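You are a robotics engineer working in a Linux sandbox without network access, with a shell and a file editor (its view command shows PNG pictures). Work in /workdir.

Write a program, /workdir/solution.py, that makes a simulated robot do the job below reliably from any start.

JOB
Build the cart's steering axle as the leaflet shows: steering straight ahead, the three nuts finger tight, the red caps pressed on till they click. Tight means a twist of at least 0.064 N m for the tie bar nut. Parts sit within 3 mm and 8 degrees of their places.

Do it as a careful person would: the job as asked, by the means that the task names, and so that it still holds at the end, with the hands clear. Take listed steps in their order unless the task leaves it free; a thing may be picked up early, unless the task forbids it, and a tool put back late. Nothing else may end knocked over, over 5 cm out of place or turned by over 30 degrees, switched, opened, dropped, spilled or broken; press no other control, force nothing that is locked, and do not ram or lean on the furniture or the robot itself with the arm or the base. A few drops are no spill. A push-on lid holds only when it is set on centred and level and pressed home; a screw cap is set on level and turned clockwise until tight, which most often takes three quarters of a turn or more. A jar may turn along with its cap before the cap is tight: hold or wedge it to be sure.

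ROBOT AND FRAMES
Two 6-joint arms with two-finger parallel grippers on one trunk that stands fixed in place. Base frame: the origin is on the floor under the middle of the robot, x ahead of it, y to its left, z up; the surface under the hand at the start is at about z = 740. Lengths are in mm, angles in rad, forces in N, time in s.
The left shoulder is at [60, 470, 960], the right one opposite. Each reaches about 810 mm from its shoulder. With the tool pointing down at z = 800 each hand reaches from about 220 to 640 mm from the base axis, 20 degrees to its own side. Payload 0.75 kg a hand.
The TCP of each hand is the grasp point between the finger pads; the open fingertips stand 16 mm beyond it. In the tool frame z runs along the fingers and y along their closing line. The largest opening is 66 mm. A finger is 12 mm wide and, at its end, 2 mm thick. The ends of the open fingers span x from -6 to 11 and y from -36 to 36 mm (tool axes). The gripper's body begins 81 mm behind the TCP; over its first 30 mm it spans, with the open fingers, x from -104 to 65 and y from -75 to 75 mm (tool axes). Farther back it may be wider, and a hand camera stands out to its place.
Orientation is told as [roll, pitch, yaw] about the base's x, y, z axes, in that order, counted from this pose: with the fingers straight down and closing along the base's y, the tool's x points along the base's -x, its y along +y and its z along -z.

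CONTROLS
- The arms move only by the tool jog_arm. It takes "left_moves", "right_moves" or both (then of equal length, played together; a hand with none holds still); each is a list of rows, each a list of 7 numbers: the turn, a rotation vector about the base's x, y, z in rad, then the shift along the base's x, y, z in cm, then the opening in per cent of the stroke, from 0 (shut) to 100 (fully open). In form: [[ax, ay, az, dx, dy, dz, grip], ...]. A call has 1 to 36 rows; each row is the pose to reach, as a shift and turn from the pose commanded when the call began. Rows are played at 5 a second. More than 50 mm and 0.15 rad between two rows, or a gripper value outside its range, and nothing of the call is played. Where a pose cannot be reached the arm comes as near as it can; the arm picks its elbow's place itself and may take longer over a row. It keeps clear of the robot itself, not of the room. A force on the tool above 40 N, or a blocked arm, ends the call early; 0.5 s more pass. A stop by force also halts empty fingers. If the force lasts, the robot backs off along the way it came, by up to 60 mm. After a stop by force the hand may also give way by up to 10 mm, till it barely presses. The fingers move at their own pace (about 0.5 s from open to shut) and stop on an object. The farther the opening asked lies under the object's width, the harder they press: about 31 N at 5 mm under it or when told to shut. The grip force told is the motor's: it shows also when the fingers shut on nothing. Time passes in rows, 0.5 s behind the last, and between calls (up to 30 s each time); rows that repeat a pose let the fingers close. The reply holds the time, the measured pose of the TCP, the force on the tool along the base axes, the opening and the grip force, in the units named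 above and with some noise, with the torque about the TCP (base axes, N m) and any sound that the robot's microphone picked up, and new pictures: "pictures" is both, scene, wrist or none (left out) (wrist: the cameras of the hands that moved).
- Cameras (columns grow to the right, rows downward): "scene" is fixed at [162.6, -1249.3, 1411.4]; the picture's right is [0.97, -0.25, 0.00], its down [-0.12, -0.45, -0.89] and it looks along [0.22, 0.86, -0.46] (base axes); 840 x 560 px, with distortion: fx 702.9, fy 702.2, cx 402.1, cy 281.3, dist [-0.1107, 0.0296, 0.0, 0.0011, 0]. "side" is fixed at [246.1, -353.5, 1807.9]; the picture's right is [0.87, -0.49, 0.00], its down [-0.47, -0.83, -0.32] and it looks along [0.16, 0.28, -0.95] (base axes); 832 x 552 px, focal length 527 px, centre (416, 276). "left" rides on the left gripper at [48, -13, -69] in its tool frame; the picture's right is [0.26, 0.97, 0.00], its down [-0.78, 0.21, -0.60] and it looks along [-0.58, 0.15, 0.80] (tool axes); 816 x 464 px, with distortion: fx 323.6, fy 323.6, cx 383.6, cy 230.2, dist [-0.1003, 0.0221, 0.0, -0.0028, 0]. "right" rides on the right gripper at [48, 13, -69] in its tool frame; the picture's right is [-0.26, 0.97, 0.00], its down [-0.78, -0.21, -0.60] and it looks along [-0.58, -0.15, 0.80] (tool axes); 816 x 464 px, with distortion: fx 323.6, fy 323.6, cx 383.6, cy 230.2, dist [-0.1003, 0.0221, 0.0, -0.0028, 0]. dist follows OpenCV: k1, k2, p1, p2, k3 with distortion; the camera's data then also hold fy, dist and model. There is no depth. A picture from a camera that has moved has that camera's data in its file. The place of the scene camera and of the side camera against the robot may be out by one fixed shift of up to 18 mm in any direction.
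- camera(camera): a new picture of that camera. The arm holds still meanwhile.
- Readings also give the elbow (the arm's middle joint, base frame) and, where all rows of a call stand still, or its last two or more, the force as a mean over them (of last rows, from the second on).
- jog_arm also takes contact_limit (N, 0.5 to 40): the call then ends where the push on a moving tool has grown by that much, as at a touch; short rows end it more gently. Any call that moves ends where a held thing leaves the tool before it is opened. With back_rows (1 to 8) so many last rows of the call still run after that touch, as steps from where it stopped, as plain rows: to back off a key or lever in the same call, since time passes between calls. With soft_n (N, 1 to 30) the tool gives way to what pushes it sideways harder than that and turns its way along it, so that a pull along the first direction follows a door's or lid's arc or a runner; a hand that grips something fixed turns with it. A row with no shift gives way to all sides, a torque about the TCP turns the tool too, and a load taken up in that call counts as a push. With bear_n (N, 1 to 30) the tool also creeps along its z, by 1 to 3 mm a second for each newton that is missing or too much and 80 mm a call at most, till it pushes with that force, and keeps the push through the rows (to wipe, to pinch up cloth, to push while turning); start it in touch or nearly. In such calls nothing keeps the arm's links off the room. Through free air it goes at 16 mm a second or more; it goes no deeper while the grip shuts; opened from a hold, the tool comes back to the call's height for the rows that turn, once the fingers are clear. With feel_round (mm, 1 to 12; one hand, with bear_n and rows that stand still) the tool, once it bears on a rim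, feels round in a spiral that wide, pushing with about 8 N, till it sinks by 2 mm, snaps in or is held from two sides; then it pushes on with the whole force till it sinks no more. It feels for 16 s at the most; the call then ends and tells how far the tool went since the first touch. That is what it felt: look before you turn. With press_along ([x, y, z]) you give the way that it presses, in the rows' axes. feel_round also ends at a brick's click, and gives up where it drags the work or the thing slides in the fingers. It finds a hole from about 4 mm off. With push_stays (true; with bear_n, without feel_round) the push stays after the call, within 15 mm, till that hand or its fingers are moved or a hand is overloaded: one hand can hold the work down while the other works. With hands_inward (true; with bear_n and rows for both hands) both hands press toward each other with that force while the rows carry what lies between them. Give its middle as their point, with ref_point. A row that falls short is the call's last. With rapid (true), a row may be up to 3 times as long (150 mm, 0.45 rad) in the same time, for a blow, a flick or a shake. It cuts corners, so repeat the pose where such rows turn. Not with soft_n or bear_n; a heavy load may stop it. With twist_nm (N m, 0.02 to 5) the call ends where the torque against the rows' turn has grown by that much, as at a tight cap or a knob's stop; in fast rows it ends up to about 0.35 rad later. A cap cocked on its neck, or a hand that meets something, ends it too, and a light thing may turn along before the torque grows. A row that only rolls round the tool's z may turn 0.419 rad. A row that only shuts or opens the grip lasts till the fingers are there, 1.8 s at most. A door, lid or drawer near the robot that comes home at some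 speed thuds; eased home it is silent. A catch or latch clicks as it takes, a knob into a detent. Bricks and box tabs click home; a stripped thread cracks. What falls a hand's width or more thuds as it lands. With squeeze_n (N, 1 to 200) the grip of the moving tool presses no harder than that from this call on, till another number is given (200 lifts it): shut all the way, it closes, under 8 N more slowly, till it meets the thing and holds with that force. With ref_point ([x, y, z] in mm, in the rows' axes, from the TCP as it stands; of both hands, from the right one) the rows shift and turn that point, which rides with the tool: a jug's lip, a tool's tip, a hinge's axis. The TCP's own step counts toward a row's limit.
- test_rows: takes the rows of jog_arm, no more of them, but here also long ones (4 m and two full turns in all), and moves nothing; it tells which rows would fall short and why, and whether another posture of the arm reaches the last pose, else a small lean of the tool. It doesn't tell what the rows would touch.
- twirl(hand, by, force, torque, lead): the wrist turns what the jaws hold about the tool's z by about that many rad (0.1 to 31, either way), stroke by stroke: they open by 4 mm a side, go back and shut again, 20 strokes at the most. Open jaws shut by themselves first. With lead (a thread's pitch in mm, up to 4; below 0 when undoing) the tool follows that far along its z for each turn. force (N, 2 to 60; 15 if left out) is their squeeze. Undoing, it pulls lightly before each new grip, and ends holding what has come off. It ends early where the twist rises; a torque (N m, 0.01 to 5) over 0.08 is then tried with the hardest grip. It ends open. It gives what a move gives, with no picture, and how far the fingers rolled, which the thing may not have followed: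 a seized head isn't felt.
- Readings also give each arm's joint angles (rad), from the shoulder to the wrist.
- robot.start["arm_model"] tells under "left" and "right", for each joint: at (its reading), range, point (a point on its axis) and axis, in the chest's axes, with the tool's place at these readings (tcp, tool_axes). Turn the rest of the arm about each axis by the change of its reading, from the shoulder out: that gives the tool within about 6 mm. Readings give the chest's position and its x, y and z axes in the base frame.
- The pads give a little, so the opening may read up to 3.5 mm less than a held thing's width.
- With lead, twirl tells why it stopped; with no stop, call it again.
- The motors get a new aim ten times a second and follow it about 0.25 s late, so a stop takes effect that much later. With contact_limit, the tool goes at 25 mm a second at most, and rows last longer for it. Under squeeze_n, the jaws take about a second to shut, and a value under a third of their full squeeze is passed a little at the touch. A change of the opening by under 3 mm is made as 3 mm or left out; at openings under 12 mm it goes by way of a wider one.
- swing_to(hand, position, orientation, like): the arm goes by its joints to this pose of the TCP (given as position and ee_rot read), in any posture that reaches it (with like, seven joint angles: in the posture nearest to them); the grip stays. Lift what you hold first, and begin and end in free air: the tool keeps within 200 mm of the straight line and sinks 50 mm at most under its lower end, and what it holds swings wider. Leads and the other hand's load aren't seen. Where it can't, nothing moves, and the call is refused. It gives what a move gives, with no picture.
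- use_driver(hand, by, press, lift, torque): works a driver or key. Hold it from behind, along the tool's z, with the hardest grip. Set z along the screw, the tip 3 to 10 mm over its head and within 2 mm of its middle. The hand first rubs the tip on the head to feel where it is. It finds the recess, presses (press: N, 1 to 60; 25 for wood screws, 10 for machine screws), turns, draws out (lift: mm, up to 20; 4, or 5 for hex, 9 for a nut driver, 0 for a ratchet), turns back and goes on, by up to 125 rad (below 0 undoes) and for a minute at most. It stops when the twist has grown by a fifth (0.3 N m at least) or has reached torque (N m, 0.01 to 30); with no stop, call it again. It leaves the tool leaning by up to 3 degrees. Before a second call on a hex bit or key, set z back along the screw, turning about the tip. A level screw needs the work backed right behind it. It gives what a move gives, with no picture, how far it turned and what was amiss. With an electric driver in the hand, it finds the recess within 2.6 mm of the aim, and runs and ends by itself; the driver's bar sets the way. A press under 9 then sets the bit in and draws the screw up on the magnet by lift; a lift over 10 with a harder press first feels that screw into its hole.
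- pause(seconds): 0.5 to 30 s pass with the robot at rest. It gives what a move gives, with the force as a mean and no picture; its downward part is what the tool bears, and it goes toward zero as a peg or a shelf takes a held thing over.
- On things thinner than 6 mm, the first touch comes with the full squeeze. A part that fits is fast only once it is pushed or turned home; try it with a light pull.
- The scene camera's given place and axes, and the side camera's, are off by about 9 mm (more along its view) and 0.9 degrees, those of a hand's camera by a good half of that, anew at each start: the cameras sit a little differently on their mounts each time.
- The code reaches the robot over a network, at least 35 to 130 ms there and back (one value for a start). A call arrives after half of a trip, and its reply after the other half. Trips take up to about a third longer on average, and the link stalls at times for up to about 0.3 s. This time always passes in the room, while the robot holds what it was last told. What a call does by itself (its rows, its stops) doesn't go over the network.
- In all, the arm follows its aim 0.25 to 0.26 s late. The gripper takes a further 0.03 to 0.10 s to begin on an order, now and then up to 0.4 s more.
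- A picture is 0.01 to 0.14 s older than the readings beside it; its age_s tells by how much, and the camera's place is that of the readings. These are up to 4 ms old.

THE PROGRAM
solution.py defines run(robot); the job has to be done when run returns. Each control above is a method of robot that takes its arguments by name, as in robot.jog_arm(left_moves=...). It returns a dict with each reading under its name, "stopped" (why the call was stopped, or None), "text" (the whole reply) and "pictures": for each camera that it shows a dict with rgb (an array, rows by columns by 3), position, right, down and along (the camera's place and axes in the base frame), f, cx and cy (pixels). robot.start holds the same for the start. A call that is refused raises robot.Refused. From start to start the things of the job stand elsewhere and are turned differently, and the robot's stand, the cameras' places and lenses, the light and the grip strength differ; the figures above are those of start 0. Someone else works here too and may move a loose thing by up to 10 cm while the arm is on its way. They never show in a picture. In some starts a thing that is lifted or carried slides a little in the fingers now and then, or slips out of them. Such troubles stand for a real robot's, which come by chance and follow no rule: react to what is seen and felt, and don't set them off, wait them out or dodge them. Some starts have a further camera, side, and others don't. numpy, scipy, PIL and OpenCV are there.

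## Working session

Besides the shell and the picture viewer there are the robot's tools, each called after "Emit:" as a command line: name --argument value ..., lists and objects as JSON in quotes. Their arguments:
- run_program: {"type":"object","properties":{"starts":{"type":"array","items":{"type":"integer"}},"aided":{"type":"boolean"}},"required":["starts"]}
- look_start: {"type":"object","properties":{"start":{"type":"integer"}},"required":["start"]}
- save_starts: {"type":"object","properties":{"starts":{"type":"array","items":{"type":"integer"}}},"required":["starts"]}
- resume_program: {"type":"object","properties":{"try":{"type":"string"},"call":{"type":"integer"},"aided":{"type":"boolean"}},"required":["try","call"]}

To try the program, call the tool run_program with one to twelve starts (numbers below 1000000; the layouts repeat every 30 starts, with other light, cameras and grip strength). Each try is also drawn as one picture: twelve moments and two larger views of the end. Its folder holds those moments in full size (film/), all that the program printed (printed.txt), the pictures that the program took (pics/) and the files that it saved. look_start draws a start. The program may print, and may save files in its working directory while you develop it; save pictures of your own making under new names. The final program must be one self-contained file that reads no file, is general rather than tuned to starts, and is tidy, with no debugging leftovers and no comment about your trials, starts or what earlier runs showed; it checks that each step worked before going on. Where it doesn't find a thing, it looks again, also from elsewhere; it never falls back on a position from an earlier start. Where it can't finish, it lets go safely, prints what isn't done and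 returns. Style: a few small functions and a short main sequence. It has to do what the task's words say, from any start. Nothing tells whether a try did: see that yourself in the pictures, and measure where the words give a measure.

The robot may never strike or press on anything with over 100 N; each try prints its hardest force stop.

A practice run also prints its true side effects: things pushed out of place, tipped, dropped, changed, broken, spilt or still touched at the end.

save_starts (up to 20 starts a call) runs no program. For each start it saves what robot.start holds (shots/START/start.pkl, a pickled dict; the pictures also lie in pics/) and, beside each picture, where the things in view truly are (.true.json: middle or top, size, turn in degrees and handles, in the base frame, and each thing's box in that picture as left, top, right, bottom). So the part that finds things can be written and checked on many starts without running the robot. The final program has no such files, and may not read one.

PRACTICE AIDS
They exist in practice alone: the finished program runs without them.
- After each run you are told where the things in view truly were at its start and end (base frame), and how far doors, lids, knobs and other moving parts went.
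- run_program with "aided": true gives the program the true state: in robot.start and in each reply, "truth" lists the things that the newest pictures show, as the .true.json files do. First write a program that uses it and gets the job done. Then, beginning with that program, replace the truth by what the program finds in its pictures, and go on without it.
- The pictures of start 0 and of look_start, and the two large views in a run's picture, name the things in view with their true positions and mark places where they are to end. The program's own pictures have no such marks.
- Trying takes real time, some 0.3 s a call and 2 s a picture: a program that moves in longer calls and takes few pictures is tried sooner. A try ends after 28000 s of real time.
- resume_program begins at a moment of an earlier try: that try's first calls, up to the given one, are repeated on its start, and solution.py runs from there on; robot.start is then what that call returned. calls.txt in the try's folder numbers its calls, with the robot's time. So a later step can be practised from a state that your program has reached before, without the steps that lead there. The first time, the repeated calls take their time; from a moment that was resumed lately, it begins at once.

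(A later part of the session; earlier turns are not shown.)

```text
truly, at the end (base frame, mm): left steering knuckle middle [467.0, 117.0, 800.0], turned -91.0 degrees; right steering knuckle middle [468.0, -217.0, 800.0], turned -89.0 degrees; steering yoke middle [427.0, -50.0, 801.0], turned -91.0 degrees; steering tie bar middle [509.0, -50.0, 801.0], turned -90.0 degrees; thrust collar middle [428.0, -50.0, 781.0], turned 167.0 degrees; link spacer middle [508.0, -189.0, 794.0], turned 116.0 degrees; tie bar washer middle [509.0, -190.0, 804.0], turned -89.0 degrees; thrust collar middle [429.0, 90.0, 781.0], turned 15.0 degrees; link spacer middle [508.0, 89.0, 794.0], turned -140.0 degrees; tie bar washer middle [508.0, 89.0, 804.0], turned -29.0 degrees; thrust collar middle [429.0, -191.0, 781.0], turned 49.0 degrees; link spacer middle [509.0, -51.0, 794.0], turned -173.0 degrees; tie bar washer middle [509.0, -51.0, 804.0], turned -74.0 degrees; drawbar pin middle [352.0, -50.0, 784.0], turned -64.0 degrees; tie bar nut middle [509.0, -190.0, 809.0], turned -74.0 degrees; kingpin cap middle [429.0, 90.0, 825.0], turned 62.0 degrees
 2201s] gripped [-0.84 -0.45 -0.6  -0.07 -0.12 -0.  ] 32.4 of 32.0
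[1064 2202s] track yoke 0.59 [ 0.29 -0.37  0.43] -52.9
[1064 2202s] steer -52.7 [2.8, -3.9, -1.1] 32.4
[1065 2204s] track yoke 0.56 [ 0.22 -0.16  0.36] -36.4
[1065 2204s] steer -35.5 [-2.4, 3.1, -0.9] 32.4
[1066 2206s] track yoke 0.65 [ 0.54 -0.11  0.19] -20.2
[1066 2206s] steer -18.3 [-1.2, 4.0, -1.6] 32.4
[1067 2208s] track yoke 0.7 [ 1.11 -0.21 -0.  ] -2.5
[1067 2208s] steer -1.1 [-4.4, 7.2, 1.4] 32.4
[1068 2209s] track yoke 0.67 [ 1.17 -0.29 -0.09] 0.2
[1068 2209s] steer 1.4 [-4.0, 7.0, 0.1] 32.4
[1073 2221s] track right knuckle 0.39 [ 0.6  -0.16 -0.33] -1.1
[1075 2228s] track left knuckle 0.5 [ 1.2  -0.21  0.17] -1.0
[1077 2235s] track yoke 0.52 [ 0.33 -0.68  0.05] 0.7
[1078 2237s] track right knuckle 0.43 [ 0.29 -0.72 -0.05] -0.4
[1080 2243s] track left knuckle 0.52 [ 0.86 -0.19  0.22] -1.0
[1080 2243s] MARK drawbar pin
[1083 2255s] examine drawbar pin 0.96 [-144.69 -197.74   10.  ] moved [0.62 0.12 0.2 ] tilt 0
[1083 2255s] plan right 0.3 True [-78.     0.41   6.7 ] tilt 0
[1086 2259s] at grasp [ 0.02  0.95 -0.84  0.25  0.02 -0.29]
[1087 2261s] gripped [ 0.21  0.75 -0.94  0.25  0.02 -0.29] 18.6 of 20.0
[1088 2263s] in hand 0.72 18.6 [ 0.79  0.21 -1.32] [0.04 0.54 0.03]
[1090 2266s] in hand 0.85 18.6 [ 0.41 -0.12  0.13] [-0.05  0.13  0.  ]
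[1090 2266s] track yoke 0.59 [ 1.01 -0.4  -0.25] 0.0
[1093 2269s] lined up [0. 0.] [ 0.38 -0.61 32.41 -0.25  0.22 -0.08]
[1094 2270s] threading [ 0.43  0.94 23.86  0.1   0.12 -0.07] rise 30 [-0.8, 0.7, 1.3]
[1095 2272s] down 0 [ 0.3   1.59  7.84  0.1   0.12 -0.07] [-0.6, 0.2, 1.1]
[1096 2273s] down 0 [ 0.73  2.96  1.87  0.58 -0.19 -0.18] [-0.2, 1.6, 8.2]
[1099 2277s] track yoke 0.53 [ 1.19 -0.06 -0.08] -3.1
[1099 2277s] seat drawbar pin 0.9 0.9 [ 0.55 -0.46  3.79]
[1099 2277s] MARK set_steering
[1100 2280s] track yoke 0.51 [ 0.29 -0.11 -0.28] -3.1
[1104 2286s] at grasp [ 1.8   1.58  0.55  0.29 -0.19  0.12]
[1106 2288s] gripped [ 1.11 -0.1   0.27 -0.13  0.14 -0.16] 21.6 of 22.0
[1107 2290s] track right knuckle 0.33 [-0.17 -0.41  0.6 ] 0.1
[1107 2290s] steer 0.2 [-4.4, -2.2, -2.6] 21.6
[1111 2296s] track right knuckle 0.46 [ 0.31 -0.73  0.1 ] 0.2
[1113 2302s] track left knuckle 0.49 [ 1.36 -0.56  0.24] -0.7
[1115 2309s] track yoke 0.47 [ 0.5  -0.9  -0.17] -0.2
[1116 2312s] track right knuckle 0.4 [ 0.17 -0.22 -0.06] 0.5
[1118 2318s] track left knuckle 0.5 [ 0.52 -0.6   0.39] -0.6
The steering axle is built.
[1120 2322s] MARK end
real s 4046 cpu s 330

start 5: the program ran to its end; ended at 1988 s after 952 calls; force stops 1, the hardest at 62 N; side effects: none; picture: runs/026_start5/film.png
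truly, at the start (base frame, mm): left steering knuckle middle [471.0, 246.0, 768.0], turned -90.0 degrees; right steering knuckle middle [551.0, -335.0, 768.0], turned -22.0 degrees; steering yoke middle [442.0, -484.0, 764.0], turned 81.0 degrees; steering tie bar middle [531.0, -50.0, 768.0], turned -90.0 degrees; thrust collar middle [469.0, 35.0, 756.0], turned -113.0 degrees; link spacer middle [530.0, 158.0, 757.0], turned -92.0 degrees; tie bar washer middle [335.0, -282.0, 762.0], turned -90.0 degrees; thrust collar middle [385.0, 274.0, 756.0], turned 134.0 degrees; link spacer middle [433.0, 182.0, 757.0], turned 112.0 degrees; tie bar washer middle [335.0, -334.0, 762.0], turned -90.0 degrees; thrust collar middle [357.0, 367.0, 756.0], turned -172.0 degrees; link spacer middle [408.0, 413.0, 745.0], turned -116.0 degrees; tie bar washer middle [335.0, -386.0, 762.0], turned -90.0 degrees; drawbar pin middle [233.0, -327.0, 762.0], turned -35.0 degrees; tie bar nut middle [416.0, -330.0, 756.0], turned 129.0 degrees; kingpin cap middle [300.0, 48.0, 759.0], turned 11.0 degrees
truly, at the end (base frame, mm): left steering knuckle middle [417.0, 117.0, 800.0], turned -90.0 degrees; right steering knuckle middle [418.0, -217.0, 800.0], turned -89.0 degrees; steering yoke middle [377.0, -50.0, 801.0], turned -90.0 degrees; steering tie bar middle [459.0, -50.0, 801.0], turned -90.0 degrees; thrust collar middle [379.0, 90.0, 781.0], turned -119.0 degrees; link spacer middle [459.0, 89.0, 794.0], turned -96.0 degrees; tie bar washer middle [459.0, 90.0, 804.0], turned -50.0 degrees; thrust collar middle [379.0, -190.0, 781.0], turned 106.0 degrees; link spacer middle [458.0, -51.0, 794.0], turned 27.0 degrees; tie bar washer middle [459.0, -190.0, 804.0],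 turned -109.0 degrees; thrust collar middle [379.0, -50.0, 781.0], turned 149.0 degrees; link spacer middle [459.0, -189.0, 794.0], turned 176.0 degrees; tie bar washer middle [459.0, -50.0, 804.0], turned -78.0 degrees; drawbar pin middle [301.0, -49.0, 784.0], turned 8.0 degrees; tie bar nut middle [459.0, -189.0, 809.0], turned -61.0 degrees; kingpin cap middle [379.0, -50.0, 825.0], turned -179.0 degrees
2.0
[898 1877s] track right knuckle 0.49 [ 0.3  -0.23 -0.32] -2.6
[900 1883s] track left knuckle 0.54 [ 0.61 -0.08  0.11] -2.3
[902 1890s] track yoke 0.71 [ 0.05  0.1  -0.53] -1.8
[903 1893s] track right knuckle 0.63 [ 0.09 -0.03 -0.69] -2.7
[905 1899s] track left knuckle 0.53 [ 0.67 -0.14  0.02] -2.3
[905 1899s] MARK drawbar pin
[908 1911s] examine drawbar pin 0.93 [-145.02 -277.41   10.36] moved [-0.18 -0.62  0.66] tilt 0
[908 1911s] plan right 0.3 True [-77.96   2.43   6.7 ] tilt 0
[911 1915s] at grasp [-0.95 -0.41 -0.8   0.02  0.08  0.1 ]
[912 1917s] gripped [-1.05 -0.82 -1.2  -0.01  0.19  0.1 ] 18.4 of 20.0
[913 1919s] in hand 0.5 18.4 [-0.1  -0.   -0.12] [-0.05  0.05  0.02]
[915 1922s] in hand 0.76 18.4 [ 1.17 -0.37 -0.45] [-0.19 -0.08  0.05]
[915 1922s] track yoke 0.62 [ 0.23 -0.3   0.27] -1.8
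[916 1923s] lined up [0. 0.] [ 0.42  0.21 33.85 -0.16 -0.06 -0.11]
[917 1925s] threading [ 1.76  4.39 30.02  0.72 -0.71 -0.06] rise 30 [-0.4, -1.5, 10.4]
[919 1927s] in hand 0.76 18.4 [-0.19 -0.2  -0.02] [0.05 0.1  0.03]
[919 1927s] track yoke 0.58 [ 0.44 -0.01  0.22] -3.2
[923 1931s] lined up [0. 0.] [-0.43 -0.37 31.68  0.12  0.05 -0.  ]
[924 1932s] threading [ 0.85  2.48 23.74  0.52 -0.18  0.04] rise 30 [0.6, 0.0, 1.9]
[925 1933s] down 0 [ 0.96  2.67 10.72  0.63 -0.21 -0.02] [0.8, 1.1, 1.1]
[926 1934s] down 0 [ 0.81  3.36  2.4   0.74 -0.26  0.01] [-0.3, -1.1, 5.1]
[929 1939s] track yoke 0.59 [ 0.3  -0.16  0.23] -5.8
[929 1939s] seat drawbar pin 0.81 0.93 [ 0.54 -0.19  3.44]
[929 1939s] MARK set_steering
[930 1941s] track yoke 0.67 [ 0.08  0.15 -0.26] -5.7
[934 1948s] at grasp [-1.14 -0.88 -1.24  0.02  0.34  0.18]
[935 1949s] gripped [-1.15 -0.96 -1.74  0.13  0.21  0.07] 21.4 of 22.0
[936 1950s] track right knuckle 0.37 [ 0.03  0.07 -0.23] -0.7
[936 1950s] steer 0.7 [-1.9, -2.1, 2.2] 21.4
[937 1952s] track right knuckle 0.38 [-0.07 -0.02 -0.12] -0.1
[937 1952s] steer 2.2 [-3.6, -2.2, 3.8] 21.4
[938 1953s] track right knuckle 0.39 [-0.04  0.15 -0.22] 0.1
[938 1953s] steer 3.0 [-3.3, -4.2, 2.1] 21.4
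[939 1954s] track right knuckle 0.39 [ 0.01  0.11 -0.19] 0.2
[939 1954s] steer 3.9 [-5.1, -5.0, 3.7] 21.4
[943 1960s] track right knuckle 0.47 [ 0.24 -0.18 -0.25] 0.4
[945 1967s] track left knuckle 0.53 [ 0.66 -0.15  0.51] -0.3
[947 1974s] track yoke 0.69 [ 0.28  0.31 -0.46] -0.8
[948 1976s] track right knuckle 0.54 [ 0.16 -0.38 -0.74] 0.6
[950 1983s] track left knuckle 0.5 [0.77 0.09 0.37] -0.2
The steering axle is built.
[952 1988s] MARK end
real s 3364 cpu s 284

start 7: the program ran to its end; ended at 2117 s after 1069 calls; force stops 0; side effects: none; picture: runs/026_start7/film.png
truly, at the start (base frame, mm): left steering knuckle middle [539.0, 251.0, 768.0], turned -117.0 degrees; right steering knuckle middle [565.0, -326.0, 768.0], turned -133.0 degrees; steering yoke middle [445.0, -518.0, 756.0], turned 74.0 degrees; steering tie bar middle [581.0, -50.0, 768.0], turned -90.0 degrees; thrust collar middle [540.0, -70.0, 756.0], turned -6.0 degrees; link spacer middle [266.0, 282.0, 745.0], turned 155.0 degrees; tie bar washer middle [385.0, -282.0, 762.0], turned -90.0 degrees; thrust collar middle [527.0, 151.0, 756.0], turned -137.0 degrees; link spacer middle [416.0, 290.0, 757.0], turned 124.0 degrees; tie bar washer middle [385.0, -334.0, 762.0], turned -90.0 degrees; thrust collar middle [297.0, 336.0, 756.0], turned -158.0 degrees; link spacer middle [345.0, 357.0, 757.0], turned 22.0 degrees; tie bar washer middle [385.0, -386.0, 762.0], turned -90.0 degrees; drawbar pin middle [432.0, -280.0, 774.0], turned 171.0 degrees; tie bar nut middle [344.0, -341.0, 756.0], turned 25.0 degrees; kingpin cap middle [630.0, 124.0, 751.0], turned -101.0 degrees
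truly, at the end (base frame, mm): left steering knuckle middle [467.0, 117.0, 800.0], turned -91.0 degrees; right steering knuckle middle [467.0, -217.0, 800.0], turned -90.0 degrees; steering yoke middle [426.0, -50.0, 801.0], turned -90.0 degrees; steering tie bar middle [509.0, -50.0, 801.0], turned -90.0 degrees; thrust collar middle [429.0, -190.0, 781.0], turned 143.0 degrees; link spacer middle [508.0, 89.0, 794.0], turned 86.0 degrees; tie bar washer middle [508.0, 89.0, 804.0], turned -73.0 degrees; thrust collar middle [428.0, 90.0, 781.0], turned -150.0 degrees; tie bar washer middle [509.0, -189.0, 804.0], turned -75.0 degrees; thrust collar middle [428.0, -50.0, 781.0], turned -23.0 degrees; link spacer middle [508.0, -190.0, 794.0], turned -74.0 degrees; tie bar washer middle [509.0, -50.0, 804.0], turned -77.0 degrees; drawbar pin middle [351.0, -49.0, 784.0], turned -178.0 degrees; tie bar nut middle [509.0, -189.0, 809.0], turned 176.0 degrees; kingpin cap middle [428.0, 90.0, 825.0], turned 96.0 degrees; tie bar nut middle [508.0, 89.0, 809.0], turned -171.0 degrees
_steering
[1011 1996s] track yoke 0.68 [0.53 0.02 0.98] -53.4
[1016 2007s] at grasp [-0.24  0.46  1.07  0.2  -0.13  0.11]
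[1017 2009s] gripped [-0.45  0.66  0.06  0.04 -0.12  0.12] 32.0 of 32.0
[1018 2010s] track yoke 0.51 [-0.08  0.05  0.64] -36.8
[1018 2010s] steer -36.2 [5.0, 5.3, 1.3] 32.0
[1019 2012s] track yoke 0.64 [0.22 0.05 1.01] -20.5
[1019 2012s] steer -19.0 [3.4, 4.6, 0.7] 32.0
[1020 2014s] track yoke 0.65 [ 0.05 -0.18  0.68] -3.8
[1020 2014s] steer -1.8 [1.7, 2.1, -0.9] 32.0
[1021 2015s] track yoke 0.61 [ 0.24 -0.22  0.84] -0.2
[1021 2015s] steer 2.0 [2.2, 4.5, -0.1] 32.0
[1025 2022s] track right knuckle 0.48 [0.42 0.46 0.15] -1.6
[1027 2028s] track left knuckle 0.6 [0.38 0.06 0.13] -1.3
[1029 2036s] track yoke 0.63 [ 0.46 -0.05  0.17] 0.2
[1030 2038s] track right knuckle 0.49 [ 0.78 -0.03  0.36] -1.0
[1032 2044s] track left knuckle 0.6 [-0.03 -0.32  0.19] -1.3
[1032 2044s] MARK drawbar pin
[1035 2055s] examine drawbar pin 0.97 [-102.35 -241.82   22.4 ] moved [-0.13  0.2   0.32] tilt 0
[1035 2055s] plan right 0.3 True [-78.     0.21   6.7 ] tilt 0
[1038 2059s] at grasp [-1.76  0.22 -1.25  0.03  0.4   0.02]
[1039 2060s] gripped [-1.46 -0.17 -1.36 -0.13  0.33  0.08] 18.5 of 20.0
[1040 2062s] in hand 0.7 18.5 [-0.13  0.09 -0.68] [ 0.17  0.47 -0.03]
[1042 2065s] in hand 0.78 18.5 [-0.08  0.07  0.29] [ 0.32  0.4  -0.02]
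[1042 2065s] track yoke 0.5 [0.42 0.22 0.36] -0.6
[1043 2067s] lined up [0. 0.] [-0.21 -0.26 33.85 -0.24 -0.13  0.17]
[1044 2068s] threading [-0.21  0.39 22.45  0.11  0.09  0.24] rise 30 [0.2, 1.1, 0.3]
[1045 2069s] down 0 [-0.39  0.19  7.34  0.15  0.13  0.25] [0.4, 0.9, 0.9]
[1046 2070s] down 0 [ 0.18  1.43  2.24  0.33 -0.1   0.2 ] [0.0, -0.7, 6.0]
[1049 2074s] track yoke 0.5 [ 0.57 -0.08 -0.23] -2.1
[1049 2074s] seat drawbar pin 0.86 0.92 [ 0.17 -0.25  4.02]
[1049 2074s] MARK set_steering
[1050 2076s] track yoke 0.54 [-0.28  0.42  0.85] -1.4
[1054 2082s] at grasp [-0.85 -0.25 -1.35 -0.16  0.32  0.13]
[1055 2084s] gripped [-0.36  0.45 -1.44  0.01  0.27  0.41] 21.5 of 22.0
[1056 2084s] track right knuckle 0.35 [0.58 0.64 0.07] 0.1
[1056 2084s] steer 0.0 [-2.3, -0.6, 5.7] 21.5
[1060 2090s] track right knuckle 0.54 [ 0.5   0.43 -0.17] 0.1
[1062 2097s] track left knuckle 0.61 [0.39 0.08 0.56] -0.7
[1064 2104s] track yoke 0.6 [ 0.51 -0.15  0.21] 0.2
[1065 2106s] track right knuckle 0.48 [0.63 0.16 0.52] 0.3
[1067 2112s] track left knuckle 0.59 [0.48 0.29 0.58] -0.5
The steering axle is built.
[1069 2117s] MARK end
real s 3803 cpu s 250

start 9: the program ran to its end; ended at 1553 s after 670 calls; force stops 0; side effects: none; picture: runs/026_start9/film.png
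truly, at the start (base frame, mm): left steering knuckle middle [556.0, 256.0, 768.0], turned -167.0 degrees; right steering knuckle middle [507.0, -317.0, 768.0], turned -165.0 degrees; steering yoke middle [542.0, -523.0, 763.0], turned -128.0 degrees; steering tie bar middle [581.0, -50.0, 768.0], turned -90.0 degrees; thrust collar middle [581.0, 161.0, 756.0], turned 69.0 degrees; link spacer middle [458.0, 181.0, 757.0], turned 24.0 degrees; tie bar washer middle [385.0, -282.0, 762.0], turned -90.0 degrees; thrust collar middle [303.0, 274.0, 756.0], turned 130.0 degrees; link spacer middle [314.0, -29.0, 757.0], turned 111.0 degrees; tie bar washer middle [385.0, -334.0, 762.0], turned -90.0 degrees; thrust collar middle [421.0, 295.0, 756.0], turned -79.0 degrees; link spacer middle [326.0, 408.0, 745.0], turned -78.0 degrees; tie bar washer middle [385.0, -386.0, 762.0], turned -90.0 degrees; drawbar pin middle [307.0, -199.0, 774.0], turned -126.0 degrees; tie bar nut middle [430.0, -487.0, 744.0], turned -91.0 degrees; kingpin cap middle [255.0, -106.0, 747.0], turned -162.0 degrees
truly, at the end (base frame, mm): left steering knuckle middle [416.0, 136.0, 800.0], turned -21.0 degrees; right steering knuckle middle [466.0, -161.0, 800.0], turned -17.0 degrees; steering yoke middle [428.0, -51.0, 801.0], turned -19.0 degrees; steering tie bar middle [454.0, 26.0, 801.0], turned -91.0 degrees; thrust collar middle [428.0, 90.0, 781.0], turned 89.0 degrees; link spacer middle [456.0, 165.0, 794.0], turned 39.0 degrees; tie bar washer middle [366.0, 264.0, 762.0], turned -29.0 degrees; thrust collar middle [428.0, -189.0, 781.0], turned 119.0 degrees; link spacer middle [452.0, -113.0, 794.0], turned 95.0 degrees; tie bar washer middle [453.0, 26.0, 804.0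], turned -67.0 degrees; thrust collar middle [428.0, -50.0, 781.0], turned 78.0 degrees; link spacer middle [454.0, 26.0, 794.0], turned -66.0 degrees; tie bar washer middle [452.0, -113.0, 804.0], turned -82.0 degrees; drawbar pin middle [307.0, -199.0, 774.0], turned -126.0 degrees; tie bar nut middle [430.0, -487.0, 744.0], turned -91.0 degrees; kingpin cap middle [428.0, 91.0, 825.0], turned -19.0 degrees
08  0.64  0.14  0.22 -0.32]
[629 1420s] gripped [-0.32 -0.16  0.56  0.06  0.01 -0.33] 0.0 of 20.0
Trying again, as the fingers have missed the washer.
[632 1425s] MARK washer
[637 1441s] identify washer [-186.  400.] [-194.  415.  -11.] 0.19 0
[637 1441s] identify washer [-186.  346.] [-202.  356.  -11.] -0.03 0
[639 1449s] examine washer -0.23 [-217.91  425.09  -10.92] moved [-24.15   9.91   0.07] tilt 0
Trying again, as the washer is not where it was seen.
[639 1449s] MARK washer
[644 1463s] identify washer [-186.  430.] [-216.  426.  -11.] -0.38 0
[644 1463s] identify washer [-54. 316.] [-58. 276.   1.] -0.41 0
[644 1463s] identify washer [-186.  538.] [-194.  555.  -11.] 0.12 0
[646 1471s] identify washer [-186.  430.] [-191.  416.  -11.] -0.55 0
[646 1471s] identify washer [-186.  358.] [-192.  354.  -11.] -0.24 0
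[646 1471s] identify washer [-60. 310.] [-60. 270.   1.] -0.53 0
[648 1479s] identify washer [-180.  478.] [-192.  467.  -11.] 0.21 0
[648 1479s] identify washer [-186.  430.] [-192.  426.  -11.] -0.19 0
[648 1479s] identify washer [-180.  544.] [-191.  548.  -11.] 0.15 0
[648 1479s] identify washer [-186.  358.] [-185.  323.  -11.] -0.31 0
[651 1491s] examine washer -0.12 [-173.3   482.09  -10.99] moved [18.76 15.34 -0.01] tilt 0
Trying again, as the washer is not where it was seen.
[651 1491s] MARK washer
[653 1497s] identify washer [-186.  472.] [-193.  485.  -11.] 0.08 0
[653 1497s] identify washer [-186.  514.] [-193.  527.  -11.] 0.15 0
[655 1504s] examine washer -0.32 [-191.89  543.5   -10.99] moved [ 1.09 16.57 -0.01] tilt 0
Trying again, as the washer is not where it was seen.
[655 1504s] MARK washer
[660 1519s] identify washer [-186.  538.] [-191.  564.  -11.] -0.5 0
[662 1525s] identify washer [-48.  52.] [-68.  52.   1.] 0.03 0
[662 1525s] identify washer [-186.  538.] [-191.  564.  -11.] -0.5 0
[662 1525s] identify washer [-180.  466.] [-188.  501.  -11.] -0.27 0
[662 1525s] identify washer [-66. 310.] [-67. 306.   1.] -0.9 0
[664 1533s] identify washer [-186.  538.] [-192.  547.  -11.] -0.33 0
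[664 1533s] identify washer [-66. 310.] [-64. 304.   1.] -0.88 0
[666 1538s] identify washer [-48.  52.] [-62.  50.   1.] 0.49 0
[668 1547s] examine washer -0.53 [-72.74  27.91   1.02] moved [-10.39 -22.04   0.11] tilt 0
Trying again, as the washer is not where it was seen.
Stopped, as the washer is not where it was seen. Not done: the washers, the nuts, the drawbar pin, steering straight ahead.
[670 1552s] MARK end
real s 2256 cpu s 243

start 13: the program ran to its end; ended at 2258 s after 1097 calls; force stops 1, the hardest at 49 N; side effects: none; picture: runs/026_start13/film.png
truly, at the start (base frame, mm): left steering knuckle middle [623.0, 221.0, 768.0], turned -151.0 degrees; right steering knuckle middle [546.0, -310.0, 768.0], turned 157.0 degrees; steering yoke middle [627.0, -508.0, 756.0], turned 76.0 degrees; steering tie bar middle [631.0, -50.0, 768.0], turned -90.0 degrees; thrust collar middle [559.0, 0.0, 756.0], turned -163.0 degrees; link spacer middle [376.0, -51.0, 757.0], turned -152.0 degrees; tie bar washer middle [435.0, -282.0, 762.0], turned -90.0 degrees; thrust collar middle [492.0, 276.0, 756.0], turned 37.0 degrees; link spacer middle [424.0, 256.0, 757.0], turned 141.0 degrees; tie bar washer middle [435.0, -334.0, 762.0], turned -90.0 degrees; thrust collar middle [544.0, 343.0, 756.0], turned 55.0 degrees; link spacer middle [431.0, 310.0, 757.0], turned 45.0 degrees; tie bar washer middle [435.0, -386.0, 762.0], turned -90.0 degrees; drawbar pin middle [355.0, -188.0, 774.0], turned -25.0 degrees; tie bar nut middle [504.0, -416.0, 756.0], turned 117.0 degrees; kingpin cap middle [462.0, 146.0, 759.0], turned 84.0 degrees
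truly, at the end (base frame, mm): left steering knuckle middle [517.0, 117.0, 800.0], turned -90.0 degrees; right steering knuckle middle [517.0, -218.0, 800.0], turned -90.0 degrees; steering yoke middle [477.0, -50.0, 801.0], turned -90.0 degrees; steering tie bar middle [559.0, -50.0, 801.0], turned -90.0 degrees; thrust collar middle [479.0, 90.0, 781.0], turned -82.0 degrees; link spacer middle [559.0, -190.0, 794.0], turned 17.0 degrees; tie bar washer middle [559.0, -190.0, 804.0], turned -84.0 degrees; thrust collar middle [479.0, -50.0, 781.0], turned 6.0 degrees; link spacer middle [559.0, -51.0, 794.0], turned 136.0 degrees; tie bar washer middle [559.0, 89.0, 804.0], turned 124.0 degrees; thrust collar middle [479.0, -191.0, 781.0], turned -54.0 degrees; link spacer middle [558.0, 90.0, 794.0], turned -27.0 degrees; tie bar washer middle [559.0, -51.0, 804.0], turned -96.0 degrees; drawbar pin middle [402.0, -50.0, 784.0], turned 0.0 degrees; tie bar nut middle [559.0, 90.0, 809.0], turned -114.0 degrees; kingpin cap middle [479.0, 90.0, 825.0], turned 116.0 degrees
32.58 -0.04  0.03  0.24]
[1045 2175s] threading [ 0.15  1.63 26.59  0.07 -0.23  0.08] rise 30 [0.3, -0.1, 1.6]
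[1047 2178s] in hand 0.84 18.6 [-0.33  0.04  0.06] [ 0.11  0.09 -0.  ]
[1047 2178s] track yoke 0.59 [ 1.3  -0.09 -0.08] -1.6
[1051 2182s] lined up [ 0.   -0.75] [ 0.22 -1.12 31.73  0.05  0.11  0.07]
[1052 2183s] threading [-0.42  0.33 25.15  0.11 -0.12  0.08] rise 30 [1.1, 0.0, 0.8]
[1053 2184s] down 0 [ 0.22  0.67 12.57  0.05 -0.21  0.09] [0.2, 0.6, 0.6]
[1054 2185s] down 0 [ 0.89  2.32  3.09  0.25 -0.33  0.04] [-0.7, 0.5, 4.3]
[1055 2186s] down 0 [ 0.92  2.56  2.99  0.29 -0.36  0.04] [0.3, -0.5, 4.1]
[1056 2187s] down 1 [ 1.34  2.79  2.    0.33 -0.52  0.1 ] [-0.5, 0.2, 6.7]
[1059 2191s] track yoke 0.54 [ 1.25 -0.4  -0.28] -4.4
[1059 2191s] seat drawbar pin 0.9 0.92 [ 0.46 -0.32  3.9 ]
[1059 2191s] MARK set_steering
[1060 2194s] track yoke 0.62 [ 0.98 -0.13 -0.29] -4.5
[1064 2200s] at grasp [ 0.07 -0.42 -0.38 -0.07  0.14 -0.01]
[1065 2202s] gripped [ 0.07 -0.22 -0.58 -0.07  0.14 -0.13] 21.7 of 22.0
[1066 2203s] track right knuckle 0.4 [ 0.54  0.27 -0.13] -0.4
[1066 2203s] steer 1.1 [-4.3, -2.6, -0.3] 21.5
[1067 2204s] track right knuckle 0.4 [ 0.69  0.08 -0.03] -0.2
[1067 2204s] steer 2.6 [-4.5, -1.9, -0.1] 21.5
[1068 2206s] track right knuckle 0.42 [ 0.73  0.1  -0.07] 0.2
[1068 2206s] steer 3.8 [-6.1, -3.7, 1.2] 21.5
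[1069 2207s] track right knuckle 0.42 [ 0.72  0.08 -0.15] 0.4
[1069 2207s] steer 4.7 [-6.4, -5.6, 1.2] 21.5
[1070 2208s] track right knuckle 0.43 [ 0.65  0.15 -0.13] 0.6
[1070 2208s] steer 5.6 [-5.4, -5.0, 1.7] 21.5
[1071 2210s] track right knuckle 0.4 [ 0.58  0.04 -0.14] 0.9
[1071 2210s] steer 6.4 [-5.8, -4.0, 2.1] 21.5
[1075 2216s] track right knuckle 0.47 [ 0.73 -0.26 -0.18] 1.1
[1079 2221s] at grasp [-1.77  1.13 -1.71  0.    0.47  0.05]
[1082 2224s] gripped [ 1.73  1.34  0.43  0.28 -0.22 -0.3 ] 21.5 of 22.0
[1083 2225s] track right knuckle 0.36 [ 0.54 -0.51  0.11] 0.9
[1083 2225s] steer 0.0 [9.6, 5.4, -0.1] 21.5
[1084 2227s] track right knuckle 0.36 [ 0.44 -0.47  0.1 ] 0.7
[1084 2227s] steer -0.9 [4.3, 3.8, -0.4] 21.5
[1085 2228s] track right knuckle 0.32 [ 0.27 -0.01  0.28] -0.3
[1085 2228s] steer -1.8 [8.6, 6.0, 0.2] 21.5
[1090 2238s] track left knuckle 0.54 [ 0.26 -0.16 -0.39] -0.4
[1092 2245s] track yoke 0.54 [ 0.82 -0.33  0.33] 0.1
[1093 2247s] track right knuckle 0.4 [ 0.71 -0.47 -0.43] 0.2
[1095 2254s] track left knuckle 0.57 [ 0.58 -0.1  -0.36] -0.4
The steering axle is built.
[1097 2258s] MARK end
real s 4224 cpu s 284

start 16: the program ran to its end; ended at 1516 s after 804 calls; force stops 1, the hardest at 62 N; side effects: none; picture: runs/026_start16/film.png
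truly, at the start (base frame, mm): left steering knuckle middle [540.0, 229.0, 768.0], turned -72.0 degrees; right steering knuckle middle [471.0, -252.0, 768.0], turned -10.0 degrees; steering yoke middle [518.0, -439.0, 766.0], turned 174.0 degrees; steering tie bar middle [581.0, 0.0, 768.0], turned -90.0 degrees; thrust collar middle [288.0, 180.0, 752.0], turned -113.0 degrees; link spacer middle [436.0, 188.0, 757.0], turned 111.0 degrees; tie bar washer middle [385.0, -232.0, 762.0], turned -90.0 degrees; thrust collar middle [333.0, 12.0, 756.0], turned -76.0 degrees; link spacer middle [276.0, 224.0, 748.0], turned 93.0 degrees; tie bar washer middle [385.0, -284.0, 762.0], turned -90.0 degrees; thrust collar middle [476.0, 407.0, 756.0], turned 49.0 degrees; link spacer middle [313.0, 367.0, 757.0], turned -31.0 degrees; tie bar washer middle [385.0, -336.0, 762.0], turned -90.0 degrees; drawbar pin middle [342.0, -180.0, 774.0], turned 127.0 degrees; tie bar nut middle [596.0, -242.0, 756.0], turned -6.0 degrees; kingpin cap middle [360.0, 278.0, 759.0], turned 55.0 degrees
truly, at the end (base frame, mm): left steering knuckle middle [424.0, 184.0, 821.0], turned -23.0 degrees; right steering knuckle middle [481.0, -156.0, 799.0], turned -72.0 degrees; steering yoke middle [434.0, -1.0, 811.0], turned -114.0 degrees; steering tie bar middle [509.0, -35.0, 804.0], turned 172.0 degrees; thrust collar middle [434.0, 139.0, 798.0], turned -98.0 degrees; link spacer middle [465.0, 212.0, 813.0], turned 92.0 degrees; tie bar washer middle [391.0, -234.0, 762.0], turned -90.0 degrees; thrust collar middle [435.0, -141.0, 783.0], turned -87.0 degrees; link spacer middle [508.0, -34.0, 797.0], turned 162.0 degrees; tie bar washer middle [391.0, -286.0, 762.0], turned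 -90.0 degrees; thrust collar middle [434.0, -1.0, 791.0], turned 86.0 degrees; link spacer middle [511.0, -117.0, 793.0], turned -113.0 degrees; tie bar washer middle [392.0, -338.0, 762.0], turned -90.0 degrees; drawbar pin middle [348.0, -182.0, 774.0], turned 127.0 degrees; tie bar nut middle [602.0, -243.0, 756.0], turned -6.0 degrees; kingpin cap middle [436.0, 137.0, 842.0], turned 35.0 degrees
ck yoke 0.06 [-0.19  0.45  0.03] 83.6
[702 1350s] at grasp [-0.15  0.29 -0.07  0.21 -0.04  0.08]
[703 1353s] gripped [ 1.38 -1.14 -0.26  0.27 -0.05 -0.09] 0.0 of 32.0
[709 1361s] at grasp [-0.39  0.53  0.42 -0.07 -0.24  0.03]
[710 1362s] gripped [ 1.04 -1.6  -0.1  -0.18 -0.12 -0.32] 0.0 of 32.0
[716 1371s] at grasp [-0.25 -0.91 -0.01 -0.06  0.09  0.07]
[717 1372s] gripped [ 1.67 -1.82 -0.18  0.04 -0.14 -0.09] 0.0 of 32.0
[721 1379s] track right knuckle 0.09 [1.23 0.03 0.21] 52.0
[725 1385s] at grasp [ 0.14 -0.81 -1.27 -0.02  0.01 -0.17]
[726 1386s] gripped [-0.47 -1.   -2.09 -0.15  0.03 -0.06] 0.0 of 22.0
[731 1398s] track left knuckle 0.09 [ 1.02 -0.31 -0.05] 51.6
[735 1404s] at grasp [-0.26 -0.3  -1.01 -0.04  0.01 -0.02]
[736 1406s] gripped [ 1.11 -2.01  0.12 -0.36 -0.34  0.84] 17.8 of 22.0
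[740 1412s] track yoke 0.07 [-0.7   0.09  0.02] 82.8
[745 1425s] at grasp [ 0.5  -0.1   0.93  0.13 -0.11 -0.16]
[746 1426s] gripped [ 0.91 -0.51  0.24  0.2  -0.11 -0.39] 0.0 of 32.0
[752 1434s] at grasp [-0.51 -0.19  0.05  0.24 -0.23 -0.04]
[753 1436s] gripped [ 1.45 -1.65 -0.25  0.41 -0.03 -0.16] 0.0 of 32.0
[759 1444s] at grasp [ 0.18 -0.47 -0.17 -0.05 -0.32 -0.04]
[760 1446s] gripped [ 2.3  -1.9  -0.06 -0.05 -0.37 -0.38] 0.0 of 32.0
[764 1452s] track right knuckle 0.09 [0.57 0.27 0.04] 53.5
[768 1458s] at grasp [-0.07 -0.19 -0.33 -0.23  0.25  0.04]
[769 1459s] gripped [ 0.64 -0.01 -0.69  0.04  0.14 -0.13] 0.0 of 22.0
[774 1470s] track left knuckle 0.09 [ 0.67 -0.4  -0.02] 45.4
[778 1477s] at grasp [-0.73 -0.4   0.25 -0.06 -0.    0.11]
[779 1478s] gripped [ 0.73 -2.41  0.57 -0.34 -0.32  1.15] 17.9 of 22.0
[785 1487s] at grasp [-0.12  0.8  -1.15  0.1  -0.01  0.18]
[786 1488s] gripped [ 0.34 -1.42 -0.83 -0.59 -0.39  1.4 ] 17.8 of 22.0
[792 1496s] at grasp [ 0.85 -1.08  2.78 -0.41 -0.19 -0.16]
[795 1500s] gripped [ 1.63 -1.45  1.25 -1.   -0.18  1.1 ] 18.4 of 22.0
[796 1502s] track left knuckle 0.1 [-0.01  0.09  0.08] 57.8
[796 1502s] steer 61.3 [5.4, -4.7, -2.9] 18.2
[797 1503s] track left knuckle 0.12 [-1.66 -0.04  0.03] 60.6
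[797 1503s] steer 66.5 [8.6, -7.5, -2.4] 18.2
[798 1504s] track left knuckle 0.13 [-1.54 -0.41  0.02] 61.8
[798 1504s] steer 69.0 [11.6, -9.2, -3.1] 18.2
[799 1506s] track left knuckle 0.13 [-1.21 -0.59  0.01] 63.0
[799 1506s] steer 70.2 [11.8, -11.2, -4.6] 18.2
Stopped, as the steering does not stay where it is set. Not done: the tie bar, the washers, the nuts, the drawbar pin, steering straight ahead.
[804 1516s] MARK end
real s 2430 cpu s 147

start 22: the program ran to its end; ended at 1856 s after 923 calls; force stops 0; side effects: none; picture: runs/026_start22/film.png
truly, at the start (base frame, mm): left steering knuckle middle [528.0, 130.0, 768.0], turned 128.0 degrees; right steering knuckle middle [414.0, -342.0, 768.0], turned -20.0 degrees; steering yoke middle [461.0, -544.0, 765.0], turned -22.0 degrees; steering tie bar middle [531.0, -100.0, 768.0], turned -90.0 degrees; thrust collar middle [262.0, -44.0, 756.0], turned 118.0 degrees; link spacer middle [420.0, 142.0, 757.0], turned -83.0 degrees; tie bar washer middle [335.0, -332.0, 762.0], turned -90.0 degrees; thrust collar middle [298.0, 19.0, 756.0], turned 109.0 degrees; link spacer middle [411.0, 106.0, 757.0], turned -43.0 degrees; tie bar washer middle [335.0, -384.0, 762.0], turned -90.0 degrees; thrust collar middle [432.0, 269.0, 756.0], turned -92.0 degrees; link spacer middle [313.0, 274.0, 757.0], turned 164.0 degrees; tie bar washer middle [335.0, -436.0, 762.0], turned -90.0 degrees; drawbar pin middle [283.0, -194.0, 774.0], turned -27.0 degrees; tie bar nut middle [383.0, -466.0, 756.0], turned 72.0 degrees; kingpin cap middle [399.0, 207.0, 759.0], turned -171.0 degrees
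truly, at the end (base frame, mm): left steering knuckle middle [417.0, 67.0, 800.0], turned -91.0 degrees; right steering knuckle middle [416.0, -267.0, 800.0], turned -89.0 degrees; steering yoke middle [376.0, -100.0, 801.0], turned -90.0 degrees; steering tie bar middle [458.0, -100.0, 801.0], turned -90.0 degrees; thrust collar middle [378.0, -100.0, 781.0], turned 120.0 degrees; link spacer middle [458.0, -239.0, 794.0], turned -163.0 degrees; tie bar washer middle [458.0, -240.0, 804.0], turned -72.0 degrees; thrust collar middle [378.0, -240.0, 781.0], turned 96.0 degrees; link spacer middle [458.0, 39.0, 794.0], turned -82.0 degrees; tie bar washer middle [458.0, 39.0, 804.0], turned -43.0 degrees; thrust collar middle [378.0, 40.0, 781.0], turned -127.0 degrees; link spacer middle [457.0, -100.0, 794.0], turned 116.0 degrees; tie bar washer middle [458.0, -100.0, 804.0], turned -59.0 degrees; drawbar pin middle [301.0, -100.0, 784.0], turned -16.0 degrees; tie bar nut middle [458.0, -239.0, 809.0], turned 137.0 degrees; kingpin cap middle [378.0, 40.0, 825.0], turned 156.0 degrees
6 [ 0.32 -0.79  0.52] 0.1
[870 1741s] steer 0.5 [3.2, 4.8, 0.0] 32.2
[874 1748s] track right knuckle 0.47 [-0.38  0.09  0.21] -1.5
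[876 1755s] track left knuckle 0.68 [ 0.39 -0.81 -0.52] -0.9
[878 1762s] track yoke 0.67 [ 0.29  0.36 -0.07] -0.6
[879 1764s] track right knuckle 0.65 [-0.04 -0.08  0.24] -1.4
[881 1771s] track left knuckle 0.71 [ 0.81 -0.18 -0.67] -0.8
[881 1771s] MARK drawbar pin
[884 1784s] examine drawbar pin 0.98 [-95.23 -93.67  22.36] moved [-0.21 -0.29  0.38] tilt 0
[884 1784s] plan right 0.3 True [-77.98   1.82   6.7 ] tilt 0
[887 1788s] at grasp [ 0.21 -1.11 -0.63 -0.06  0.01 -0.11]
[888 1790s] gripped [-0.2  -1.   -0.93 -0.25 -0.2   0.06] 18.5 of 20.0
[889 1791s] in hand 0.7 18.5 [ 0.32  0.28 -0.96] [-0.21  0.13 -0.03]
[891 1794s] in hand 0.81 18.5 [-0.27  0.27  0.17] [-0.23 -0.08 -0.03]
[891 1794s] track yoke 0.56 [0.29 0.15 0.16] -0.7
[892 1795s] lined up [0. 0.] [-0.49  0.58 34.37  0.19  0.02 -0.03]
[893 1796s] threading [ 0.28 -0.06 23.09  0.19  0.02 -0.03] rise 30 [0.1, -0.3, 1.2]
[894 1798s] down 0 [ 0.6   1.11  8.4   0.23  0.07 -0.03] [0.2, -0.6, 0.9]
[895 1799s] down 0 [ 0.97  3.56  1.99  0.55 -0.16 -0.14] [-0.7, -1.0, 7.2]
[898 1804s] track yoke 0.52 [ 0.34 -0.29  0.33] -3.7
[898 1804s] seat drawbar pin 0.95 0.94 [ 0.55 -0.28  3.88]
[898 1804s] MARK set_steering
[899 1806s] track yoke 0.71 [0.12 0.28 0.05] -3.3
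[903 1813s] at grasp [-0.6  -0.29  0.63  0.22 -0.11 -0.1 ]
[904 1814s] gripped [-1.11 -0.19 -0.66  0.31 -0.29 -0.1 ] 21.5 of 22.0
[905 1815s] track right knuckle 0.37 [-0.93 -0.31  0.67] -1.5
[905 1815s] steer 0.7 [0.2, -0.3, 2.8] 21.5
[906 1817s] track right knuckle 0.38 [-0.26 -0.34 -0.06] -0.6
[906 1817s] steer 2.9 [-2.8, -2.4, 3.7] 21.5
[907 1818s] track right knuckle 0.39 [-0.31 -0.28 -0.01] -0.4
[907 1818s] steer 4.2 [-3.5, -1.7, 3.5] 21.5
[908 1820s] track right knuckle 0.39 [-0.22 -0.33 -0.05] -0.1
[908 1820s] steer 5.2 [-3.6, -4.1, 3.8] 21.5
[909 1821s] track right knuckle 0.4 [-0.2  -0.31 -0.02] 0.0
[909 1821s] steer 6.1 [-3.5, -3.7, 3.4] 21.5
[910 1822s] track right knuckle 0.38 [-0.26 -0.28 -0.04] 0.2
[910 1822s] steer 6.9 [-4.0, -4.7, 3.3] 21.5
[914 1829s] track right knuckle 0.49 [ 0.22 -0.01  0.03] 0.4
[916 1836s] track left knuckle 0.65 [ 0.14 -0.7  -0.31] -0.4
[918 1843s] track yoke 0.68 [ 0.29  0.45 -0.03] -0.4
[919 1845s] track right knuckle 0.55 [ 0.06 -0.24  0.05] 0.3
[921 1851s] track left knuckle 0.65 [ 0.62 -0.48 -0.46] -0.4
The steering axle is built.
[923 1856s] MARK end
real s 3391 cpu s 193

start 26: the program ran to its end; ended at 1898 s after 944 calls; force stops 0; side effects: none; picture: runs/026_start26/film.png
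truly, at the start (base frame, mm): left steering knuckle middle [301.0, 353.0, 768.0], turned -94.0 degrees; right steering knuckle middle [590.0, -269.0, 768.0], turned -19.0 degrees; steering yoke middle [426.0, -428.0, 766.0], turned 90.0 degrees; steering tie bar middle [581.0, 0.0, 768.0], turned -90.0 degrees; thrust collar middle [510.0, 53.0, 756.0], turned -179.0 degrees; link spacer middle [512.0, 221.0, 757.0], turned -125.0 degrees; tie bar washer middle [385.0, -232.0, 762.0], turned -90.0 degrees; thrust collar middle [541.0, 97.0, 756.0], turned -91.0 degrees; link spacer middle [329.0, 236.0, 757.0], turned 178.0 degrees; tie bar washer middle [385.0, -284.0, 762.0], turned -90.0 degrees; thrust collar middle [465.0, 419.0, 756.0], turned 120.0 degrees; link spacer middle [402.0, 385.0, 757.0], turned 173.0 degrees; tie bar washer middle [385.0, -336.0, 762.0], turned -90.0 degrees; drawbar pin middle [278.0, 59.0, 762.0], turned 167.0 degrees; tie bar nut middle [439.0, -249.0, 756.0], turned -82.0 degrees; kingpin cap middle [329.0, -3.0, 759.0], turned -109.0 degrees
truly, at the end (base frame, mm): left steering knuckle middle [467.0, 167.0, 800.0], turned -91.0 degrees; right steering knuckle middle [467.0, -168.0, 800.0], turned -91.0 degrees; steering yoke middle [426.0, 0.0, 801.0], turned -91.0 degrees; steering tie bar middle [508.0, -1.0, 801.0], turned -90.0 degrees; thrust collar middle [428.0, 141.0, 781.0], turned 23.0 degrees; link spacer middle [508.0, 139.0, 794.0], turned -163.0 degrees; tie bar washer middle [509.0, -141.0, 804.0], turned -94.0 degrees; tie bar washer middle [508.0, -2.0, 804.0], turned -62.0 degrees; thrust collar middle [429.0, -139.0, 781.0], turned 86.0 degrees; link spacer middle [508.0, -141.0, 794.0], turned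 80.0 degrees; tie bar washer middle [508.0, 139.0, 804.0], turned -1.0 degrees; drawbar pin middle [351.0, 2.0, 784.0], turned 167.0 degrees; tie bar nut middle [508.0, 139.0, 809.0], turned -84.0 degrees; kingpin cap middle [428.0, 140.0, 825.0], turned -21.0 degrees; tie bar nut middle [508.0, -1.0, 809.0], turned 121.0 degrees; kingpin cap middle [429.0, -140.0, 825.0], turned 75.0 degrees
teer -31.6 [-1.5, 2.7, 0.0] 32.2
[881 1768s] track yoke 0.58 [0.47 0.7  0.37] -13.5
[881 1768s] steer -14.5 [-0.5, 3.0, 0.6] 32.2
[882 1770s] track yoke 0.56 [0.22 1.18 0.33] -1.5
[882 1770s] steer -2.7 [-2.3, 3.1, 1.8] 32.2
[883 1771s] track yoke 0.57 [0.46 0.93 0.32] -0.4
[883 1771s] steer -1.2 [-2.4, 4.3, 1.2] 32.2
[888 1783s] track right knuckle 0.5 [0.66 0.43 0.1 ] -1.2
[890 1789s] track left knuckle 0.51 [0.35 0.36 0.28] -1.0
[891 1792s] track yoke 0.63 [ 0.12  0.24 -0.4 ] -0.1
[893 1800s] track right knuckle 0.5 [0.68 0.52 0.24] -1.2
[895 1806s] track left knuckle 0.54 [0.24 0.37 0.24] -1.1
[895 1806s] MARK drawbar pin
[897 1814s] examine drawbar pin 0.9 [-150.13   58.92   10.02] moved [ 0.13 -0.32  0.21] tilt 0
[897 1814s] plan left 0.5 True [-78.     0.08   6.7 ] tilt 0
[900 1818s] at grasp [-1.13  0.52 -0.72  0.2   0.01  0.17]
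[901 1820s] gripped [-0.63  0.01 -0.82  0.3  -0.06  0.28] 18.5 of 20.0
[902 1822s] in hand 0.71 18.5 [ 0.01 -0.49 -0.31] [-0.16  0.5  -0.01]
[904 1825s] in hand 0.56 18.5 [ 0.61 -0.23  1.19] [-0.06 -0.18 -0.01]
[904 1825s] track yoke 0.5 [ 0.65  0.39 -0.01] 0.7
[907 1828s] lined up [0. 0.] [-0.33 -0.34 33.16  0.04  0.14 -0.08]
[908 1830s] threading [ 0.29 -0.88 22.06 -0.4  -0.11 -0.  ] rise 30 [-0.1, -0.1, 2.4]
[909 1831s] down 0 [-0.11 -0.15  6.34 -0.41 -0.1   0.08] [0.1, -0.4, 2.4]
[910 1832s] down 0 [ 0.62 -2.01  3.55 -0.58 -0.27  0.07] [-2.8, 4.5, 7.0]
[911 1833s] down 1 [ 0.72 -2.92  3.36 -0.7  -0.4   0.07] [-3.1, 3.9, 8.1]
[914 1837s] track yoke 0.53 [ 0.64  0.34 -0.36] 4.0
[914 1837s] seat drawbar pin 0.68 0.9 [0.35 0.49 3.2 ]
[914 1837s] MARK set_steering
[915 1840s] track yoke 0.6 [ 0.33 -0.16  0.04] 3.6
[920 1851s] at grasp [ 0.92  0.41  0.6   0.35 -0.14 -0.08]
[921 1853s] gripped [ 1.03  0.51  0.5   0.35 -0.14 -0.08] 21.3 of 22.0
[922 1854s] track right knuckle 0.36 [0.34 0.68 0.53] -0.2
[922 1854s] steer -0.7 [5.4, 4.0, 0.0] 21.3
[926 1859s] track right knuckle 0.47 [0.38 1.07 0.68] 0.3
[928 1866s] track left knuckle 0.48 [0.4  0.01 0.12] 1.5
[933 1876s] at grasp [ 1.16 -1.37  0.1  -0.08 -0.14 -0.02]
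[934 1877s] gripped [ 0.97 -0.87 -0.3   0.03 -0.2  -0.25] 21.3 of 22.0
[935 1878s] track right knuckle 0.38 [ 0.44  0.04 -0.26] -0.7
[935 1878s] steer -1.1 [1.7, 1.4, -0.1] 21.3
[939 1885s] track yoke 0.61 [0.21 0.   0.45] -0.9
[940 1887s] track right knuckle 0.48 [0.05 0.2  0.03] -0.9
[942 1893s] track left knuckle 0.49 [ 0.19  0.04 -0.13] -0.4
The steering axle is built.
[944 1898s] MARK end
real s 3485 cpu s 227
```

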